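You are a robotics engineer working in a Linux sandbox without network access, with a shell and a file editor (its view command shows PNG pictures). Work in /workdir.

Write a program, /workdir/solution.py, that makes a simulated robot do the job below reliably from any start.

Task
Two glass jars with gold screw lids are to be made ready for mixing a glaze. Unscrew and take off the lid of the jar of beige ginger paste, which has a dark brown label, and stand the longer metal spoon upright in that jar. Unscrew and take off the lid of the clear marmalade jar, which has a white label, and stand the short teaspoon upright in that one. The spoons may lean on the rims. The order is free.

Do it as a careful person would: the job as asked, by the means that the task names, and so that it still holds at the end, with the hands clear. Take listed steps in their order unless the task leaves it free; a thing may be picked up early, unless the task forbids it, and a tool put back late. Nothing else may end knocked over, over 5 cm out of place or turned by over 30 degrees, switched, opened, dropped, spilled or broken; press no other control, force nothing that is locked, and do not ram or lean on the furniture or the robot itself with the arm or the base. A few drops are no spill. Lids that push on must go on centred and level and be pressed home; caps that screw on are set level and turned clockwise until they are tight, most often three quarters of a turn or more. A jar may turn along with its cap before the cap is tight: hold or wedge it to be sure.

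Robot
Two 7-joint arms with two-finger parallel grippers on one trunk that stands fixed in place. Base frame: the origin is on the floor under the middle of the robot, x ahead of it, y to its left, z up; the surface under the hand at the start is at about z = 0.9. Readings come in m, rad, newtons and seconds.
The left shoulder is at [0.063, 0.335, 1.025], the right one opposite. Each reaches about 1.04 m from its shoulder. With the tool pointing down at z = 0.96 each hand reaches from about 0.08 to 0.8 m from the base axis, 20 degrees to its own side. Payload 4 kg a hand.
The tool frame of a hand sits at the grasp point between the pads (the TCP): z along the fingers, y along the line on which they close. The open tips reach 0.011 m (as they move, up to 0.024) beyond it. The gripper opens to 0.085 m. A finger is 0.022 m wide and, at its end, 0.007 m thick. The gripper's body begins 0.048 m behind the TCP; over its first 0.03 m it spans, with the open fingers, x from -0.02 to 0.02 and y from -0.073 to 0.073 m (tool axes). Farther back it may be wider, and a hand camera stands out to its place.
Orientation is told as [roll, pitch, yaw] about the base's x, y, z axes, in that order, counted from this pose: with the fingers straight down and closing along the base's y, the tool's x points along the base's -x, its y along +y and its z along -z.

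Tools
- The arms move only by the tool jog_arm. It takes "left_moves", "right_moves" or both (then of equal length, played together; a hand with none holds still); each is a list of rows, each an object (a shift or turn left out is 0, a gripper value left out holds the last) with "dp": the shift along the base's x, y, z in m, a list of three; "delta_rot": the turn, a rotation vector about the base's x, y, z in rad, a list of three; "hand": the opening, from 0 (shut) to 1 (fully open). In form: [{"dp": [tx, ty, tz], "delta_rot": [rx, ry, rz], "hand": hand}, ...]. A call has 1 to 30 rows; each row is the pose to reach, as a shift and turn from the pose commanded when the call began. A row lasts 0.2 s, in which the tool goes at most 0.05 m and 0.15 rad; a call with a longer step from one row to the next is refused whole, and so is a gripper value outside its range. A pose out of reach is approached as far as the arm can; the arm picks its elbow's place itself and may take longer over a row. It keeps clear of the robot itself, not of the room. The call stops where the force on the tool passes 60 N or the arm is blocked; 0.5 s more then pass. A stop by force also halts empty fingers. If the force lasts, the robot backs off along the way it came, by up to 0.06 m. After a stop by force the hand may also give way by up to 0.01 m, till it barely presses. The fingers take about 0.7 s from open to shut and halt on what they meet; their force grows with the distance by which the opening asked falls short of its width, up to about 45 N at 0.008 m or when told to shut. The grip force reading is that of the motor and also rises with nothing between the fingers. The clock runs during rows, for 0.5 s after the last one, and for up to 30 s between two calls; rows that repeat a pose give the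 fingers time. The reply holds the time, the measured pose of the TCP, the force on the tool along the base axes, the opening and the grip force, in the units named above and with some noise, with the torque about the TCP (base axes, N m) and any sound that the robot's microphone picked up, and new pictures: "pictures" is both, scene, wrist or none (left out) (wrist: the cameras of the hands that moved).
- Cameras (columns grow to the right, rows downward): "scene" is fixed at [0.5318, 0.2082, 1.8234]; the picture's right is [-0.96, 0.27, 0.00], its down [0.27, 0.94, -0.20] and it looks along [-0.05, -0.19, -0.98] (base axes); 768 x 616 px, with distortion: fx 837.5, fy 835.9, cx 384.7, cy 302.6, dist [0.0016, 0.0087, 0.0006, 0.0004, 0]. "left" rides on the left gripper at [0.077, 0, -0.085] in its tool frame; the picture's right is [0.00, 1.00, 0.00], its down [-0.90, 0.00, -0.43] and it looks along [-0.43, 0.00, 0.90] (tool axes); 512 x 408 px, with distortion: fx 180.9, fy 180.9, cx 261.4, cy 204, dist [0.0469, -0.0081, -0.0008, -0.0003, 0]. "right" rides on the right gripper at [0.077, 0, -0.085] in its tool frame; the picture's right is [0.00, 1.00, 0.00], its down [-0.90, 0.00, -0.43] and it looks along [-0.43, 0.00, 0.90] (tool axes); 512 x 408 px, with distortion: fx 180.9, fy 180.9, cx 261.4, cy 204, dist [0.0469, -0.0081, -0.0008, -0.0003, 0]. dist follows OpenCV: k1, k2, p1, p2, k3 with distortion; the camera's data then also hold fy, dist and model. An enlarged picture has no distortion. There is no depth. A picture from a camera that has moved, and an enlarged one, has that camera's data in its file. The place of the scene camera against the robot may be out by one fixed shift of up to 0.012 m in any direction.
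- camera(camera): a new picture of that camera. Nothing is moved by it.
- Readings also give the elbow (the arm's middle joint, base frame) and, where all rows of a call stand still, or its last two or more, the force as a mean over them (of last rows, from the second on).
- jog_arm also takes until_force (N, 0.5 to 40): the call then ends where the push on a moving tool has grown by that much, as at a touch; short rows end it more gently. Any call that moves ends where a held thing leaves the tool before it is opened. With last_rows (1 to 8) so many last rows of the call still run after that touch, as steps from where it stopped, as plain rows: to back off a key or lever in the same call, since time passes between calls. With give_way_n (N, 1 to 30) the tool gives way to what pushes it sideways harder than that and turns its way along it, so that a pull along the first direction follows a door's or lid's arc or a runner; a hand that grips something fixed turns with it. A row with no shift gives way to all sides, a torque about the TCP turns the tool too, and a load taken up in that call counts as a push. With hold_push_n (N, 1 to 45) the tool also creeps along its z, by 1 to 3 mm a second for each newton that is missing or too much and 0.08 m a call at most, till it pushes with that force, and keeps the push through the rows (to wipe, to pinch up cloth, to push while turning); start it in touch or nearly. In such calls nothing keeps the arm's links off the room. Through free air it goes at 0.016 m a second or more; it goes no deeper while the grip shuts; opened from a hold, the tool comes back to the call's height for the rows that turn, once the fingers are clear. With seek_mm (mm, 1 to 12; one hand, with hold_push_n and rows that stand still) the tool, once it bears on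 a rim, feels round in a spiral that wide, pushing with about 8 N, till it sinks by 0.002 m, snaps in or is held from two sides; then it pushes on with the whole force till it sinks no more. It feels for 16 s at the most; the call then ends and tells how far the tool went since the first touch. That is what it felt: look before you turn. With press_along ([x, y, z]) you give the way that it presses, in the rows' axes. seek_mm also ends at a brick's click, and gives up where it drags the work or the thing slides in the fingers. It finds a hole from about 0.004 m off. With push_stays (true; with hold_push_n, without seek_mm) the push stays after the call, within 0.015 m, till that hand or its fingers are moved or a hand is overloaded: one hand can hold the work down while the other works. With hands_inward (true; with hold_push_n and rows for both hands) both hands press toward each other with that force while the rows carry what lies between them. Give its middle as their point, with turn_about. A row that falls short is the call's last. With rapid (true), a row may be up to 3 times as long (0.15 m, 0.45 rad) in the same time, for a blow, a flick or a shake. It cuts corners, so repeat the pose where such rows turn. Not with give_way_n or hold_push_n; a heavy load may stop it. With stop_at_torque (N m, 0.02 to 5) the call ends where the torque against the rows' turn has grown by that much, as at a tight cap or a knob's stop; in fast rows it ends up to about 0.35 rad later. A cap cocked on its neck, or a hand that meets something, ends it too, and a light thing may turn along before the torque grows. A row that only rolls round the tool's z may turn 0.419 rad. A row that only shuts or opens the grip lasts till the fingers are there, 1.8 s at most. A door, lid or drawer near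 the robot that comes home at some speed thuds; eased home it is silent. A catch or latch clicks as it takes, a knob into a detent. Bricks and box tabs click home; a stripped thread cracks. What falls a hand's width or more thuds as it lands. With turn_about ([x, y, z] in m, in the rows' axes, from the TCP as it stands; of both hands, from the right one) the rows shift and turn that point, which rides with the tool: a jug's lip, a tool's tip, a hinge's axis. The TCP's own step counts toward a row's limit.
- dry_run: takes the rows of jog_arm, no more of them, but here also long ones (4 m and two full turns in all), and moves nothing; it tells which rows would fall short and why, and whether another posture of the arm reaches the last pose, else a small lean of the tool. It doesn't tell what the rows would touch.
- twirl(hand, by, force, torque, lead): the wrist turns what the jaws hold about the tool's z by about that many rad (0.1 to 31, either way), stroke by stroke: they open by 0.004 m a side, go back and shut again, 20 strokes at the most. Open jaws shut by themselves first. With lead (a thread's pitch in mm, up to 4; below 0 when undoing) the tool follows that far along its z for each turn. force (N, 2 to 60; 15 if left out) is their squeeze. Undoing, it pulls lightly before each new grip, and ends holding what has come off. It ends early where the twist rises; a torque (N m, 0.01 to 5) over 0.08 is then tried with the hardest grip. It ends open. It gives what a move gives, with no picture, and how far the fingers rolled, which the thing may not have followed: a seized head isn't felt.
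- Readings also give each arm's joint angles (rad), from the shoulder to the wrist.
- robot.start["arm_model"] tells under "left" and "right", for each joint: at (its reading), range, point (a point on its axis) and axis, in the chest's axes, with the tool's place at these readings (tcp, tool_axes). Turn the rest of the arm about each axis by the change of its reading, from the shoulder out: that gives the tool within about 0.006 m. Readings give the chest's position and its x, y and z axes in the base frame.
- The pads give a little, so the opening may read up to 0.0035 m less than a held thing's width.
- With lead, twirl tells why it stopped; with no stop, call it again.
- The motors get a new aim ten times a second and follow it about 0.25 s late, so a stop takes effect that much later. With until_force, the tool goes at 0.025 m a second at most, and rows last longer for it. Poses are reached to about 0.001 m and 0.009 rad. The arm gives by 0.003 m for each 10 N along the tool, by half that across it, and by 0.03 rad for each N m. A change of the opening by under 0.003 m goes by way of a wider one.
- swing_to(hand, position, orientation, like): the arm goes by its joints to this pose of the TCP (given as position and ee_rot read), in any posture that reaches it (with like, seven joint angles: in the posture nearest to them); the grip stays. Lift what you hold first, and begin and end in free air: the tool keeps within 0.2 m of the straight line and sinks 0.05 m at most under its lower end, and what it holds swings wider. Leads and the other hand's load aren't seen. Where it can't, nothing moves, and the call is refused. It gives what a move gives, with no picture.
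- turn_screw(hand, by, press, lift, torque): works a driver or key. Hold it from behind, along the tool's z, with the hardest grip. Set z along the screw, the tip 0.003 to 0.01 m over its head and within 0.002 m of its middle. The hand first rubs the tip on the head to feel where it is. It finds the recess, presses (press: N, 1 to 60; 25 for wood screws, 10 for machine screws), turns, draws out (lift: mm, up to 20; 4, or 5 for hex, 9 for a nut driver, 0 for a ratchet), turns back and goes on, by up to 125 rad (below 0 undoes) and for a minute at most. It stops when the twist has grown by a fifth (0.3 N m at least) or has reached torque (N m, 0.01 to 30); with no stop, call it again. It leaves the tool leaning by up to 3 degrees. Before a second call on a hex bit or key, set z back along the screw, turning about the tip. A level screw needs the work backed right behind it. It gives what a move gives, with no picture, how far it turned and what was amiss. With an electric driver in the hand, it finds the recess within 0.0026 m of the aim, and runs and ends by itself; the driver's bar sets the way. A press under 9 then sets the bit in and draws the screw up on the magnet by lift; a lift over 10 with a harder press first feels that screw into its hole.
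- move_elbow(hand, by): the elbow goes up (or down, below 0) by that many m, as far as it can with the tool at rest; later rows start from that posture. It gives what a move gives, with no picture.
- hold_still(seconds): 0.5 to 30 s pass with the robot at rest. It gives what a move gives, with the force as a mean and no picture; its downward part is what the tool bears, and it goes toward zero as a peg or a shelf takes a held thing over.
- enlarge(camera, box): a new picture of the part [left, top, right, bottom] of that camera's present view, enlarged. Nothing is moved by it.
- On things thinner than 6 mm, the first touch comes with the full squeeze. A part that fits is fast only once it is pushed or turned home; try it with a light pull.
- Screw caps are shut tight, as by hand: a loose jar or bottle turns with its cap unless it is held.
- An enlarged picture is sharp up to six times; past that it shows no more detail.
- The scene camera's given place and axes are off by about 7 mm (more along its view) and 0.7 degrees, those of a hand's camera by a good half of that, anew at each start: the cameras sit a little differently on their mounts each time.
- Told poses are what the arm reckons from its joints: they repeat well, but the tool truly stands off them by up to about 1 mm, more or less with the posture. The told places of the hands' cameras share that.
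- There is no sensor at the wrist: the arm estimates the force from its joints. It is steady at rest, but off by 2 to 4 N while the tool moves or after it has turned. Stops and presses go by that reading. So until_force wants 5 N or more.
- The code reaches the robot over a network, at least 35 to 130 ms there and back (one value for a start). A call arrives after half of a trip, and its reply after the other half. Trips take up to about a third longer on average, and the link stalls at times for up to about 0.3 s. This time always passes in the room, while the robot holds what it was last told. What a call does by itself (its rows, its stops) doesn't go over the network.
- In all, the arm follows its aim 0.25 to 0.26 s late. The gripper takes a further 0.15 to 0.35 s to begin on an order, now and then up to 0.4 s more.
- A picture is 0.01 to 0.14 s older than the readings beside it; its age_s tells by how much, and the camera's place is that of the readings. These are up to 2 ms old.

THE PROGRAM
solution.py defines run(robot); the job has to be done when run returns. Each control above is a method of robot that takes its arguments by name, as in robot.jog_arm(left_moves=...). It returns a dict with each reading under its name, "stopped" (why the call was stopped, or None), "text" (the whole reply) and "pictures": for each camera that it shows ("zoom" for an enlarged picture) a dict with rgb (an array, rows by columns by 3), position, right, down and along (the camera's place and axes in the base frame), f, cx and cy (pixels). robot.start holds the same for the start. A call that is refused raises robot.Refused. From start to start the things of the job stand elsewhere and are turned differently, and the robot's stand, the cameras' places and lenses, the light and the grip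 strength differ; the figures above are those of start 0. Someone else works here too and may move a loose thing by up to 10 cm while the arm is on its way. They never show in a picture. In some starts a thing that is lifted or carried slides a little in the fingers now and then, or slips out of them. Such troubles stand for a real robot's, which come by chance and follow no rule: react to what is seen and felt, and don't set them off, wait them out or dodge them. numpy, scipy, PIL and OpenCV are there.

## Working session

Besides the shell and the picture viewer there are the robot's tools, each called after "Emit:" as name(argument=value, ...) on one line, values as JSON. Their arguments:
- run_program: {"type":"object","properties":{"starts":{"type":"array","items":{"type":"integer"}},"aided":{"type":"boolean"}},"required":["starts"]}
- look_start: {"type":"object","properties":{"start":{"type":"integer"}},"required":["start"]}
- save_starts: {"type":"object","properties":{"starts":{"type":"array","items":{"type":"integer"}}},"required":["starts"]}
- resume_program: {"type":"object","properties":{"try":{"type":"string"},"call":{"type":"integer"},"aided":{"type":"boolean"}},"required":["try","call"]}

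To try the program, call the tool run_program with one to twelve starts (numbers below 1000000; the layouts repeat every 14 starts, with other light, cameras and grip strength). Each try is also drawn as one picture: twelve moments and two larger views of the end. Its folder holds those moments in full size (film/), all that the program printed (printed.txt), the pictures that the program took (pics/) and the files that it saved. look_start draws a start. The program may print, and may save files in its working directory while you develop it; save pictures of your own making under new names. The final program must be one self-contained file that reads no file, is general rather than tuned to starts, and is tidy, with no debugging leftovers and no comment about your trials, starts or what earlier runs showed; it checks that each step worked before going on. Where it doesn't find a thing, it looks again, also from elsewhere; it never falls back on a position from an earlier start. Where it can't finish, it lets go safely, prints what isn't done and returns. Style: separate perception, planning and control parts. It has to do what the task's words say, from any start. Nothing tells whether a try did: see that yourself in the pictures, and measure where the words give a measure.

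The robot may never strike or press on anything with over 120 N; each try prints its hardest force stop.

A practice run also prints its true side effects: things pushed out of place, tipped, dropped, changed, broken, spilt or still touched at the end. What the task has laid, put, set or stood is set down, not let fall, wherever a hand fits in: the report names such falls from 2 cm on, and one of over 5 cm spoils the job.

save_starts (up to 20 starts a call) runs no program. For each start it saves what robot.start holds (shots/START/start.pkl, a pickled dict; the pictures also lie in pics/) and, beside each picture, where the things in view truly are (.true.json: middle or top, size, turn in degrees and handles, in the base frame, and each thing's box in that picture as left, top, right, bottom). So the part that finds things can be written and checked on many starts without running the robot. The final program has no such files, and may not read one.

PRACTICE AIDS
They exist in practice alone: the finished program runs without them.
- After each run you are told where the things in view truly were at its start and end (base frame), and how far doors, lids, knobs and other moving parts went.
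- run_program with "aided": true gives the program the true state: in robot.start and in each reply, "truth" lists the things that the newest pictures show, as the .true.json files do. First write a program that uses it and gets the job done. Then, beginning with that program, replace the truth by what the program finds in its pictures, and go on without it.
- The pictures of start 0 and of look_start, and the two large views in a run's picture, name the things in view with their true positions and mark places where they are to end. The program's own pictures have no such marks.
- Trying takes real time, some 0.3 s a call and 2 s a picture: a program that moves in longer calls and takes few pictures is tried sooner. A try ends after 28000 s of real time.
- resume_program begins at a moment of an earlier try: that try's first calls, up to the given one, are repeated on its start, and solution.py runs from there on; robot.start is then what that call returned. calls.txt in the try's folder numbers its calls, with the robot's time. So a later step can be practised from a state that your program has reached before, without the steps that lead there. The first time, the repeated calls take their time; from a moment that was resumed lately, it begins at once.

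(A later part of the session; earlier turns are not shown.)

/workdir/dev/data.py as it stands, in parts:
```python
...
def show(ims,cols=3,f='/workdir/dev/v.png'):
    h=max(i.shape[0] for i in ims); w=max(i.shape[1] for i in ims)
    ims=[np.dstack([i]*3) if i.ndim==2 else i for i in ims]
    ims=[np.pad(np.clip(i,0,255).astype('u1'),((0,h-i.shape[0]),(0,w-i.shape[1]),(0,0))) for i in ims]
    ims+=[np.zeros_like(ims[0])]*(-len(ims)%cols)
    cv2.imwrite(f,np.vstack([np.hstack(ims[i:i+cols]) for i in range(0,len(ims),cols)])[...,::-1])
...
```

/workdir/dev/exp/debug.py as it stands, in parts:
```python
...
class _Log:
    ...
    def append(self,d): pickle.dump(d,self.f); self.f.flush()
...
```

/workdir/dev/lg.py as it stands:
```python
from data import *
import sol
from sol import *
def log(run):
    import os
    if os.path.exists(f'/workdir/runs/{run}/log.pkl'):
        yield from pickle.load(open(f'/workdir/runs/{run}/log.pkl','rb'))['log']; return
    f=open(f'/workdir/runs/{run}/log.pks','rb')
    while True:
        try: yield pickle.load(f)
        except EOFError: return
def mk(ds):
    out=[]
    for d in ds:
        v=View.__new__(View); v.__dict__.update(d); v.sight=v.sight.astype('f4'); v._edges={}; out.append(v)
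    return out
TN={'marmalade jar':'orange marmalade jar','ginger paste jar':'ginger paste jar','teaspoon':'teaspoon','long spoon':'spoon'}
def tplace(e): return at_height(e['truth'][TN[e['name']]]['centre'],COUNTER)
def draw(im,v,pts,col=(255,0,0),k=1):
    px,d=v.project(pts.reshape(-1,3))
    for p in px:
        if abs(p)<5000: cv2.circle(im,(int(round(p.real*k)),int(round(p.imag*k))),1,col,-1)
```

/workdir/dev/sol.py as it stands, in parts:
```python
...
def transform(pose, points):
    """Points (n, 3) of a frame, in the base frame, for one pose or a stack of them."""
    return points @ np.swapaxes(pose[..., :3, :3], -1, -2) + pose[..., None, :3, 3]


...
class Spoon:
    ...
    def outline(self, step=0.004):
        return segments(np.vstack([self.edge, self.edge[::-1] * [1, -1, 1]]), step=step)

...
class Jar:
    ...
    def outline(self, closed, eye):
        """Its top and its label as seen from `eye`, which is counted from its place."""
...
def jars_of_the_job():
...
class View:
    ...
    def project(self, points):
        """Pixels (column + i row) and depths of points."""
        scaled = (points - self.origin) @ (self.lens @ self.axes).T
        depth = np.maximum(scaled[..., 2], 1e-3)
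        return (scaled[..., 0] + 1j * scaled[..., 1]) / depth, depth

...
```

```bash
cd /workdir && echo "== 32"; awk '$1+0>120 && $1+0<470' runs/030_start32/log.txt | grep -vE "lying|held" | cut -c1-125; echo "== 37"; grep -B9 -A2 "did not get hold" runs/030_start37/log.txt | cut -c1-135; echo "== 38"; grep -B14 -A3 "slipped out of the right" runs/030_start38/log.txt | cut -c1-135; echo "== 40"; grep -B16 "handle" runs/030_start40/log.txt | head -17 | cut -c1-135
```

```text
== 32
138s #80 > clear_hands 
138s #80 > open 
138s #80 SETBACK there is no room to open the marmalade jar
138s #80 > carry 
138s #80 > begin left [ 0.373 -0.161  1.042] dir 142 tilt 22 cost 0.6
151s #84 jar marm closed 1 score 1.20 shift [ 0.  -0.7] err [ 0.8 -0.3]
153s #86 jar marm closed 1 score 1.17 shift [-0.3 -0.2] err [ 0.5 -0.5]
157s #88 shut left 0.0701 F [-1.1  0.  -0.6]
166s #94 jar marm closed 1 score 1.19 shift [ 1.1 -1.1] err [ 1.7 -0.4]
171s #96 > begin left [ 0.383 -0.107  0.993] dir 75 tilt 68 cost 2.0
182s #100 jar marm closed 1 score 0.83 shift [-0.7 -0.3] err [ 1.  -0.7]
184s #102 jar marm closed 1 score 0.95 shift [ 0.5 -0.7] err [ 1.5 -1.4]
186s #104 jar marm closed 1 score 1.00 shift [-0.4  0.2] err [ 1.1 -1.1]
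191s #106 shut left 0.0701 F [0.6 0.4 0.2]
191s #106 > begin right [ 0.348 -0.203  1.077] dir -135 tilt 15 cost 2.0
199s #110 shut right 0.0605 F [-3.5  2.1  0.2]
211s #120 shut right 0.0608 F [-2.2  1.   0.2]
224s #130 shut right 0.0611 F [-2.3  1.4  0.7]
236s #140 shut right 0.0605 F [-2.4  1.1  0.7]
249s #150 shut right 0.0608 F [-1.2  1.8  0.1]
270s #161 > put_down 
270s #161 > begin right [0.38  0.03  0.972] dir -45 tilt 15 cost 1.5
288s #168 > carry 
288s #168 > begin left [ 0.341 -0.173  1.042] dir 135 tilt 22 cost 0.6
296s #172 jar marm open 1 score 0.25 shift [-38.   5.] err [ 26.  -66.1]
296s #172 SETBACK the marmalade jar is not to be seen where it was
296s #172 > clear_hands 
301s #174 > survey rss 548
358s #236 find marm open 26 1.29 err [ 1.1 -0.3]
358s #236 find ging closed 26 1.63 err [ 2.1 -0.1]
416s #251 > carry 
416s #251 > begin left [ 0.29  -0.108  1.045] dir 120 tilt 12 cost 0.5
424s #255 jar marm open 1 score 1.19 shift [ 0.4 -3.9] err [ 1.5 -4.2]
427s #257 jar marm open 1 score 1.13 shift [-0.7  4.6] err [0.8 0.4]
431s #259 shut left 0.0715 F [-0.7 -0.4  0.7]
442s #265 jar marm open 1 score 1.19 shift [-0.  -4.8] err [ 0.4 -4.3]
448s #267 > pick 
448s #267 > begin left [ 0.446 -0.072  1.016] dir -180 tilt 0 cost 0.4
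469s #278 shut left 0.0064 F [0.6 0.2 0.3]
== 37
639s #382 spoon long^ lying 1  score 0.59 turn 0.1 err [ 3.  0. -0.] -> [ 4.  1. -0.]
641s #384 spoon long^ lying 1  score 0.55 turn 0.4 err [ 4.  1. -0.] -> [ 3.  1. -0.]
644s #386 shut left 0.0075 F [-0.5 -1.5  0.4]
645s #387 > hand_over 
645s #387 > begin left [ 0.514 -0.026  1.078] dir 150 tilt 40 cost 1.9
652s #390 > begin right [ 0.587 -0.137  1.146] dir -87 tilt 66 cost 1.0
659s #396 spoon long^ held 2 unmoved 0.24 score 0.44 turn 4.8 err [1. 0. 2.] -> [ 15.   0. -22.]
661s #399 spoon long^ held 2 unmoved 0.34 score 0.45 turn 6.4 err [ 15.   0. -22.] -> [ 21.   0. -12.]
665s #401 shut right 0.0 F [ 1.  -0.3 -1.2]
665s #401 SETBACK the right hand did not get hold of the long spoon (gap 0.0000)
665s #401 > clear_hands 
676s #406 > put_down 
== 38
878s #517 > begin left [0.5   0.179 1.016] dir -180 tilt 0 cost 0.3
888s #521 spoon long^ lying 1  score 0.66 turn 0.4 err [ 1. -2. -0.] -> [ 1.  1. -0.]
891s #523 spoon long^ lying 1  score 0.70 turn 0.1 err [ 1.  1. -0.] -> [ 1.  1. -0.]
893s #525 spoon long^ lying 1  score 0.73 turn 0.3 err [ 1.  1. -0.] -> [ 1.  1. -0.]
896s #527 shut left 0.0073 F [-0.1 -0.1 -1.2]
898s #528 > hand_over 
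898s #528 > begin left [0.616 0.156 1.018] dir 120 tilt 40 cost 1.5
906s #531 > begin right [0.608 0.03  1.075] dir -130 tilt 74 cost 1.1
917s #538 spoon long^ held 2 unmoved 0.26 score 0.54 turn 4.2 err [0. 0. 0.] -> [1. 0. 0.]
920s #541 spoon long^ held 2 unmoved 0.52 score 0.53 turn 1.6 err [1. 0. 0.] -> [ 3.  0. -2.]
924s #543 shut right 0.0029 F [ 0.5  0.2 -1.7]
935s #546 > lower_into 
935s #546 > begin right [0.791 0.099 1.231] dir -150 tilt 65 cost 0.8
938s #547 STOP right swing_to stopped (right hand): the held thing left the tool; the commanded pose is now the measured
938s #547 SETBACK the long spoon slipped out of the right hand
938s #547 > clear_hands 
948s #551 > survey rss 569
1011s #615 find ging open 26 1.14 err [-0.5 -0.9]
== 40
434s #250 > hand_over 
434s #250 > begin right [ 0.415 -0.118  1.021] dir -120 tilt 40 cost 2.1
448s #253 > begin left [ 4.310e-01 -1.000e-03  1.081e+00] dir 102 tilt 58 cost 0.9
456s #259 spoon teas^ held 2 unmoved 0.40 score 0.44 turn 2.8 err [ 1. -1. -1.] -> [-2. -1. -4.]
458s #262 spoon teas^ held 2 unmoved 0.25 score 0.54 turn 14.3 err [ 2. -1. -1.] -> [-1. -1.  7.]
463s #264 shut left 0.0088 F [0.6 3.1 0.8]
473s #267 > lower_into 
473s #267 > begin left [ 0.539 -0.012  1.164] dir 120 tilt 35 cost 0.5
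479s #270 > begin right [ 0.452 -0.165  1.074] dir -120 tilt 50 cost 2.0
487s #275 jar marm open 1 score 0.94 shift [-5.2 -3.5] err [-4.3 -3. ]
487s #276 spoon teas^ held 1 unmoved 0.35 score 0.54 turn 2.4 err [-0. -2.  6.] -> [ 4. -8.  6.]
489s #278 jar marm open 1 score 0.95 shift [0.6 1.8] err [-3.8 -1.3]
489s #279 spoon teas^ held 1 unmoved 0.47 score 0.44 turn 14.3 err [ 3. -8.  6.] -> [-0. -7.  6.]
491s #281 jar marm open 1 score 0.93 shift [-0.1 -0.1] err [-3.9 -1.4]
491s #282 spoon teas^ held 1 unmoved 0.37 score 0.41 turn 2.4 err [ 3. -8.  6.] -> [ 7. -8.  6.]
504s #286 > begin right [ 0.452 -0.165  1.074] dir -120 tilt 50 cost 2.0
516s #300 handle True 39754 ([0.54, -0.026, 0.969], 115, [0.903, 1.035])
```

```bash
cd /workdir/dev && cat > v_held.py <<'EOF'
from lg import *
ims=[]
for run,times in [(a.split(':')[0],[int(t) for t in a.split(':')[1].split(',')]) for a in sys.argv[1:]]:
    for e in log(run):
        if e['kind']=='spoon' and round(e['time']) in times and abs(e['normal'][2])<.9999:
            sp=[j.spoon for j in jars_of_the_job() if j.spoon.name==e['name']][0]
            for v in mk(e['views']):
                im=v.rgb.copy(); im[np.isfinite(v.sight)&(v.sight<np.median(v.project(transform(e['guess'],sp.edge))[1]))]//=2
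                draw(im,v,transform(e['guess'],sp.outline(.008)[:,0]),(0,255,0)); draw(im,v,transform(e['result'],sp.outline(.008)[:,0]),(255,0,0)); ims.append(im)
show(ims,4)
EOF
python3 v_held.py 030_start37:659,661 030_start40:456,458,487,489,491
```

```text
(no output)
```

View /workdir/dev/v.png

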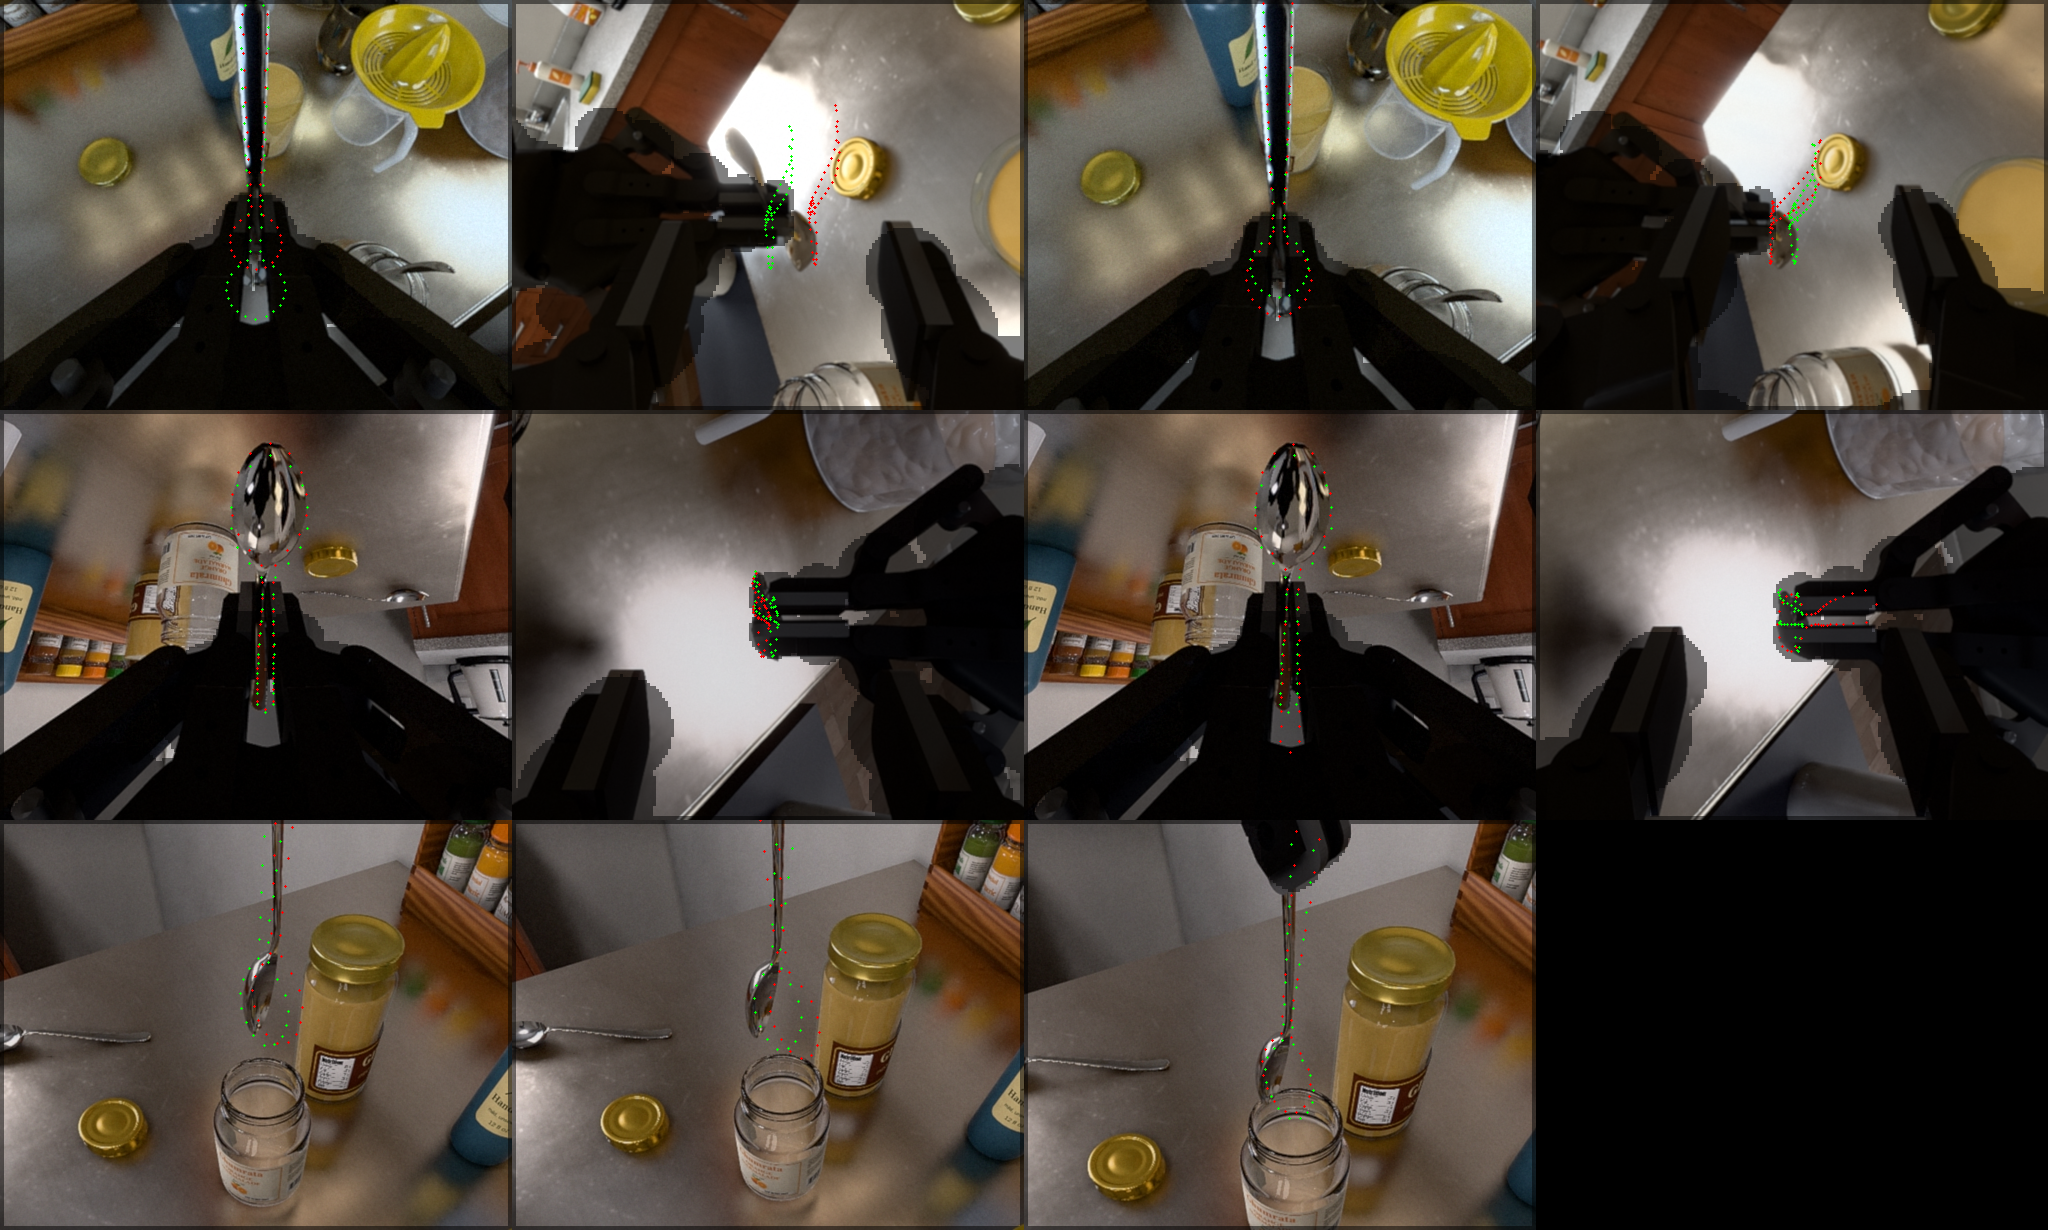

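```bash
cd /workdir; wc -l dev/src/*.py; cat dev/src/40_looking.py
```

```text
  131 dev/src/00_head.py
  115 dev/src/05_things.py
  167 dev/src/10_perception.py
   68 dev/src/11_stereo.py
  145 dev/src/12_search.py
   96 dev/src/14_scene.py
   85 dev/src/20_arm.py
  134 dev/src/22_planner.py
  268 dev/src/24_plans.py
  148 dev/src/30_hand.py
   78 dev/src/32_body.py
  143 dev/src/40_looking.py
  240 dev/src/42_job.py
 1818 total
# ======================================================================================
# The job: looking for its things
# ======================================================================================

# Where the left tool is held, with the wrist leaning back by the tilt, to see the counter and what is over it.
COUNTER_STATIONS = 0.35, [(0.35, 0.32, 1.22), (0.41, 0.27, 1.21), (0.36, 0.21, 1.2), (0.44, 0.18, 1.22),
                          (0.48, 0.12, 1.2), (0.41, 0.1, 1.22), (0.36, 0.05, 1.2), (0.45, 0.03, 1.21)]
WALL_STATIONS = 1.3, [(0.45, 0.06, 1.33), (0.46, 0.1, 1.39), (0.45, 0.15, 1.31), (0.46, 0.21, 1.37),
                      (0.45, 0.26, 1.3)]


class Lookout:
    """Finds the jars, the spoons and all that is in the way, and keeps their places up to date."""

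    def __init__(self, body, jars):
        self.body, self.jars = body, jars
        self._surveys = 0

    def survey(self):
        """Look the whole counter over with the empty hands, each time from a little elsewhere."""
        offset = 0.02 * min(self._surveys, 1) * (heading(2.4 * self._surveys) + UP)
        self._surveys += 1
        hands = [hand for hand in self.body.hands.values() if not hand.load]
        from_above, from_ahead = zip(*(self._views_of(hand, offset) for hand in hands))
        self._find_jars(sum(from_above + from_ahead, []))
        if len(hands) == 2:
            cloud = without_specks(np.vstack([point_cloud(views) for views in from_above + from_ahead]))
            border = counter_border(cloud)
            self._find_spoons(sum(from_above, []), border)
            self.body.planner.scene = Scene(cloud, border, self.jars)

    def _hold_at(self, hand, position, tilt, by_joints):
        pose = leaning_pose(position, np.pi, tilt)
        if by_joints:
            self.body.travel(hand, hand.arm.solve(pose[None, None])[0][0, 0])
        hand.go(pose, speed=0.2)

    def _views_of(self, hand, offset):
        hand.open(WIDE)
        groups = []
        for tilt, stations in (COUNTER_STATIONS, WALL_STATIONS):
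            groups.append([])
            for index, station in enumerate(stations):
                self._hold_at(hand, mirrored(hand.side, station + offset), tilt, by_joints=index == 0)
                groups[-1].append(self.body.shot(hand))
        if hand.mount_error is None:
            hand.mount_error = find_mount_error([shot[0] for shot in sum(groups, [])], hand.pose, hand.gap)
        self.body.park(hand)
        return [[self.body.view_of(hand, shot) for shot in shots] for shots in groups]

    def _find_jars(self, views):
        sought = [jar for jar in self.jars if jar.undone()]
        taken = [jar.place for jar in self.jars if not jar.undone()]
        for jar, (_, place, closed) in zip(sought, find_jars(views, sought, taken)):
            jar.place, jar.closed = place, closed

    def _find_spoons(self, views, border):
        """The longer spoon comes first, since a part of it looks much like the shorter one."""
        taken = []
        for spoon in sorted((jar.spoon for jar in self.jars), key=lambda spoon: -spoon.length):
            spoon.pose, best = None, 0.48
            for guess in [] if spoon.standing else spoon_candidates(views, border, spoon):
                middle = transform(guess, spoon.point(0.5)[None])[0]
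                if best > 0.62 or (taken and cdist([middle], taken).min() < 0.02):
                    continue
                pair = self._close_views(middle, guess[:3, 1])
                for bowl_down in (False, True):
                    pose, score = fit_spoon(pair, replace(spoon, bowl_down=bowl_down), guess, UP, 0.018, 0.15)
                    if score > best:
                        spoon.pose, spoon.bowl_down, best = pose, bowl_down, score
            if spoon.pose is not None:
                taken += list(transform(spoon.pose, spoon.balls()[:, :3]))
        self.body.park_both()

    def _close_views(self, point, across):
        """Two enlarged views of a point on the counter, from places that lie apart along `across`."""
        hand, views = self.body.hands["left" if point[1] > 0 else "right"], []
        self.body.park(self.body.other(hand))
        for step in (-0.065, 0.065):
            station = (0.415, np.clip(point[1], -0.28, 0.28), 1.2) + step * across
            self._hold_at(hand, station, COUNTER_STATIONS[0], by_joints=not views)
            views.append(self.body.view(hand, point, 0.23))
        return views

    def look_at_jar(self, hand, jar):
        view = self.body.view(hand, jar.place + 0.7 * jar.rim * UP, 0.15)
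        place, score = fit_jar([view], jar, jar.place, jar.closed, 0.036)
        if score < 0.44:
            raise Setback(f"the {jar.name} is not to be seen where it was")
        jar.place = place

    def jar_tracker(self, jar):
        """A look that tells how the jar has moved from where it is now."""
        first = jar.place

        def look(hand):
            self.look_at_jar(hand, jar)
            return small_move(shifted(np.eye(4), first), shifted(np.eye(4), jar.place), jar.name)
        return look

    def spoon_tracker(self, spoon):
        """A look that tells how the lying spoon has moved from where it is now."""
        first = spoon.pose

        def look(hand):
            view = self.body.view(hand, transform(spoon.pose, spoon.point(0.45)[None])[0], 1.25 * spoon.length)
            pose, score = fit_spoon([view], spoon, spoon.pose, UP, 0.008, 0.08)
            if score < 0.3:
                raise Setback(f"the {spoon.name} is not to be seen where it lay")
            spoon.pose = pose
            return small_move(first, pose, spoon.name)
        return look

    def look_at_held(self, holder, spoon, hands):
        """See with these hands whether the spoon has slid or swung between the holder's pads."""
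        holder.check_load()
        pose = holder.pose @ holder.load.pose
        middle = transform(pose, spoon.point(0.45)[None])[0]
        views = [self.body.view(hand, middle, 1.25 * spoon.length) for hand in hands]
        _, unmoved = fit_spoon(views, spoon, pose, holder.pose[:3, 1], 0.001, 0.01)
        pose, score = fit_spoon(views, spoon, pose, holder.pose[:3, 1], 0.014, 0.15)
        if score > max(unmoved + 0.08, 0.35):
            holder.load.pose = np.linalg.inv(holder.pose) @ pose

    def sees_standing(self, watch, jar):
        """Look from the poses of a watching way whether a spoon's handle rises from the jar."""
        hand, views = self.body.begin(watch, WIDE), []
        for pose in watch.poses:
            hand.go(pose)
            views.append(self.body.view(hand, at_height(jar.place, jar.top + 0.03), 0.16))
        self.body.park(hand)
        return sees_handle(point_cloud(views), self.body.planner.scene, jar)


def small_move(first, second, name):
    """The move from one pose of a thing to another, if it is so small that the planned ways still hold."""
    move = second @ np.linalg.inv(first)
    if (np.linalg.norm((second - first)[:3, 3]) > 0.02
            or Rotation.from_matrix(move[:3, :3]).magnitude() > 0.25):
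        raise Setback(f"the {name} has been moved")
    return move
```

```bash
cd /workdir; cat dev/src/42_job.py
```

```text
# ======================================================================================
# The job: its steps
# ======================================================================================

MISHAPS = (Setback, ValueError, cv2.error)      # the last two come from a picture that shows nothing usable


class Job:
    ROUNDS = 3
    TRIES_IN_A_ROW = 3      # for one jar, before the other has its turn

    def __init__(self, robot):
        self.body, self.jars = Body(robot), jars_of_the_job()
        self.planner, self.lookout = self.body.planner, Lookout(self.body, self.jars)
        self._up_to_date = False

    def do(self):
        """Work until both jars are ready or the tries are used up; give what is not done."""
        for turn, jar, attempt in itertools.product(range(self.ROUNDS), self.jars, range(self.TRIES_IN_A_ROW)):
            if jar.undone():
                self.planner.variety = 0.5 * max(turn * self.TRIES_IN_A_ROW + attempt - 1, 0)
                self.try_to_prepare(jar, again=attempt > 0)
        for _ in range(self.TRIES_IN_A_ROW):
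            with suppress(*MISHAPS):
                self.clear_hands()
                break
        return [step for jar in self.jars for step in jar.undone()]

    def try_to_prepare(self, jar, again):
        try:
            if not self._up_to_date:
                self.clear_hands(keep_pinched=again)
                self.lookout.survey()
                self._up_to_date = True
            self.prepare(jar)
        except MISHAPS as mishap:
            print(f"setback: {mishap}")
            self._up_to_date = False

    def prepare(self, jar):
        if jar.place is None:
            raise Setback(f"the {jar.name} is not to be seen")
        if jar.closed:
            self.clear_hands()
            self.open(jar)
        if jar.home is not None:
            self.put_back(jar)
        if not jar.spoon.standing:
            self.stand_spoon(jar)

    def clear_hands(self, keep_pinched=False):
        """Let go of everything gently and park; a spoon that is ready to be stood may stay held."""
        hands = self.body.hands.values()
        for hand in hands:
            with suppress(Setback):
                hand.check_load()
            with suppress(Setback):
                if hand.engaged and not hand.load:
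                    hand.let_go()
                elif not hand.load:
                    hand.open()
        for hand in hands:
            if hand.load and not (keep_pinched and hand.load.pinched):
                with suppress(Setback):
                    self.body.park(self.body.other(hand))
                self.body.put_down(hand)
        self.body.park_both()

    # ---------------------------------------------------------------- jars

    def open(self, jar):
        try:
            twisting, holding = plan_opening(self.planner, jar)
        except Setback:
            self.carry(jar, plan_work_spot(self.planner, jar))
            twisting, holding = plan_opening(self.planner, jar)
        planned = jar.place
        holder, _ = self.body.reach(holding, 3, WIDE, self.lookout.jar_tracker(jar))
        self.grip_jar(holder, jar)
        twister, (_, *stroke, lifted) = self.body.reach(twisting, 1, WIDE,
                                                        lambda _: shifted(np.eye(4), jar.place - planned))
        jar.lid_in_doubt = True
        self.unscrew(twister, holder, stroke, jar)
        jar.closed = False
        underside = shifted(np.eye(4), jar.place + (jar.lid_bottom - 0.004) * UP)
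        twister.carry(Load("lid", np.linalg.inv(stroke[0]) @ underside, jar.lid_balls()), 2 * jar.lid_radius)
        twister.go(lifted)
        holder.let_go()
        with suppress(Setback):
            self.body.park(holder)
        in_use = [other.place for other in self.jars if other.closed and other.place is not None]
        in_use += [] if jar.home is None else [jar.home, (jar.home + jar.place) / 2]
        jar.lid_place, jar.lid_in_doubt = self.body.put_down(twister, in_use), False
        self.body.park_both()
        print(f"the {jar.name} is open")

    @staticmethod
    def grip_jar(hand, jar):
        """Shut a hand on the jar's body, which draws the jar to the middle between the pads."""
        hand.shut_on(jar.name, 2 * jar.radius - 0.007, 2 * jar.radius + 0.003)
        across = hand.pose[:3, 1] * (1, 1, 0)
        jar.place = jar.place - across * ((jar.place - hand.pose[:3, 3]) @ across)

    @staticmethod
    def unscrew(twister, holder, stroke, jar):
        """Turn the lid stroke by stroke until a light pull raises it without the jar."""
        def rises_alone(height):
            before = twister.pose[2, 3] - holder.pose[2, 3]
            twister.go(shifted(stroke[-1], height * UP), speed=0.02)
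            return twister.pose[2, 3] - holder.pose[2, 3] > before + 0.0035

        sweep = Rotation.from_matrix(stroke[-1][:3, :3] @ stroke[0][:3, :3].T).magnitude()
        for _ in range(int(4 * np.pi / sweep)):
            twister.shut_on("lid", 2 * jar.lid_radius - 0.003, 2 * jar.lid_radius + 0.003)
            for pose in stroke[1:]:
                twister.go(pose)
            if all(rises_alone(height) for height in (0.007, 0.014, 0.021)):
                return
            twister.go(stroke[-1])
            twister.open()
            for pose in stroke[-2::-1]:
                twister.go(pose)
        raise Setback(f"the lid of the {jar.name} does not come off")

    def put_back(self, jar):
        """Carry the jar home, but for a finger's breadth that keeps it off its neighbours."""
        away = jar.place - jar.home
        if np.linalg.norm(away) > 0.025:
            self.carry(jar, jar.home + 0.018 * away / np.linalg.norm(away))
        jar.home = None

    def carry(self, jar, goal):
        way = plan_carrying(self.planner, jar, goal)
        hand, poses = self.body.reach(way, 2, WIDE, self.lookout.jar_tracker(jar))
        self.grip_jar(hand, jar)
        jar.home = jar.place if jar.home is None else jar.home
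        grasp, lifted = poses[2:4]
        try:
            hand.go(lifted, speed=0.04)
            hand.go(shifted(lifted, goal - jar.place), guarded=True)
        finally:
            jar.place = at_height(jar.place + (hand.pose - grasp)[:3, 3], COUNTER)
            hand.move(shifted(hand.aim, (grasp - hand.aim)[2, 3] * UP), guarded=True)
        hand.let_go()
        self.lookout.look_at_jar(hand, jar)
        self.body.park(hand)

    # ---------------------------------------------------------------- spoons

    def stand_spoon(self, jar):
        spoon = jar.spoon
        carrier = next((hand for hand in self.body.hands.values() if hand.load), None)
        if carrier is None and spoon.pose is not None:
            try:
                picking, pinches, standing = plan_spoon(self.planner, jar)
            except Setback:
                self.drag(spoon, plan_dragging(self.planner, jar))
                picking, pinches, standing = plan_spoon(self.planner, jar)
            carrier = self.hand_over(self.pick(spoon, picking), spoon, pinches, standing)
        if carrier:
            watch = self.lower_into(carrier, jar)
        else:
            watch = plan_watch(self.planner, jar)
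        spoon.standing = self.lookout.sees_standing(watch, jar)
        if not spoon.standing:
            raise Setback(f"the {spoon.name} is not to be seen in the {jar.name}")
        print(f"the {spoon.name} stands in the {jar.name}")

    def drag(self, spoon, way):
        """Slide a spoon into the open under a light push; the look before the pick tells whether it came along."""
        _, touch, *_, end, _ = way.poses
        hand = self.body.begin(way, DRAG_OPENING)
        hand.engaged = True
        hand.move(shifted(touch, -0.007 * UP), guarded=True)
        hand.go(shifted(hand.pose, -0.002 * UP))
        hand.go(shifted(hand.aim, (end - touch)[:3, 3]), speed=0.05)
        spoon.pose = shifted(spoon.pose, (end - touch)[:3, 3])
        hand.let_go()
        self.body.park(hand)

    def pick(self, spoon, way):
        hand, poses = self.body.reach(way, 3, PICK_OPENING, self.lookout.spoon_tracker(spoon))
        hand.shut_on(spoon.name, 0.025 * spoon.length, 0.013)
        hand.carry(Load(spoon.name, np.linalg.inv(hand.aim) @ spoon.pose, spoon.balls()), hand.gap)
        spoon.pose = None
        hand.go(poses[4], speed=0.05)
        return hand

    def hand_over(self, giver, spoon, pinches, standing):
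        """Pass the spoon to the other hand, which can hold it by the very end; give that hand."""
        offer, taking = plan_hand_over(self.planner, giver.side, giver.joints, giver.load, spoon, pinches, standing)
        self.body.begin(offer)
        planned = giver.aim @ giver.load.pose

        def look(hand):
            self.lookout.look_at_held(giver, spoon, [giver, hand])
            return giver.aim @ giver.load.pose @ np.linalg.inv(planned)

        taker, _ = self.body.reach(taking, 2, TAKE_OPENING, look)
        giver.check_load()
        taker.shut_on(spoon.name, 0.0015, 0.009)
        in_hand = np.linalg.inv(taker.aim) @ giver.aim @ giver.load.pose
        taker.carry(Load(spoon.name, in_hand, spoon.balls(), pinched=True), taker.gap)
        giver.let_go()
        self.body.park(giver)
        return taker

    def lower_into(self, hand, jar):
        """Stand the held spoon in the jar, watched by the other hand; give the watching way."""
        standing, watch = plan_standing(self.planner, hand.side, jar, np.linalg.inv(hand.load.pose),
                                        plan_watches(self.planner, OTHER[hand.side], jar))
        facing = bearing((standing.poses[0] @ hand.load.pose)[:3, 2])
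        look_at_jar = self.lookout.jar_tracker(jar)
        self.body.begin(standing)
        watcher = self.body.begin(watch, WIDE)

        def poses_as_seen():
            look_at_jar(watcher)
            self.lookout.look_at_held(hand, jar.spoon, [watcher])
            return standing_poses(jar, facing, np.linalg.inv(hand.load.pose))

        for step in range(2):
            hand.go(poses_as_seen()[step], guarded=True)
        hover, mouth, down, _ = poses_as_seen()
        # Once it is past the rim the spoon stays in the jar: drawn out again, it would drip.
        hand.engaged = True
        if not hand.move(down, guarded=True) and hand.pose[2, 3] > mouth[2, 3] - 0.02:
            hand.go(hover, speed=0.05)
            hand.engaged = False
            raise Setback(f"the {jar.spoon.name} met the rim of the {jar.name}")
        if hand.pose[2, 3] > down[2, 3] + 0.005:
            hand.move(down, guarded=True)
        hand.let_go(PICK_OPENING)
        self.body.park(hand)
        return watch


def run(robot):
    undone = Job(robot).do()
    print("not done: " + "; ".join(undone) if undone else "both jars are ready")
```

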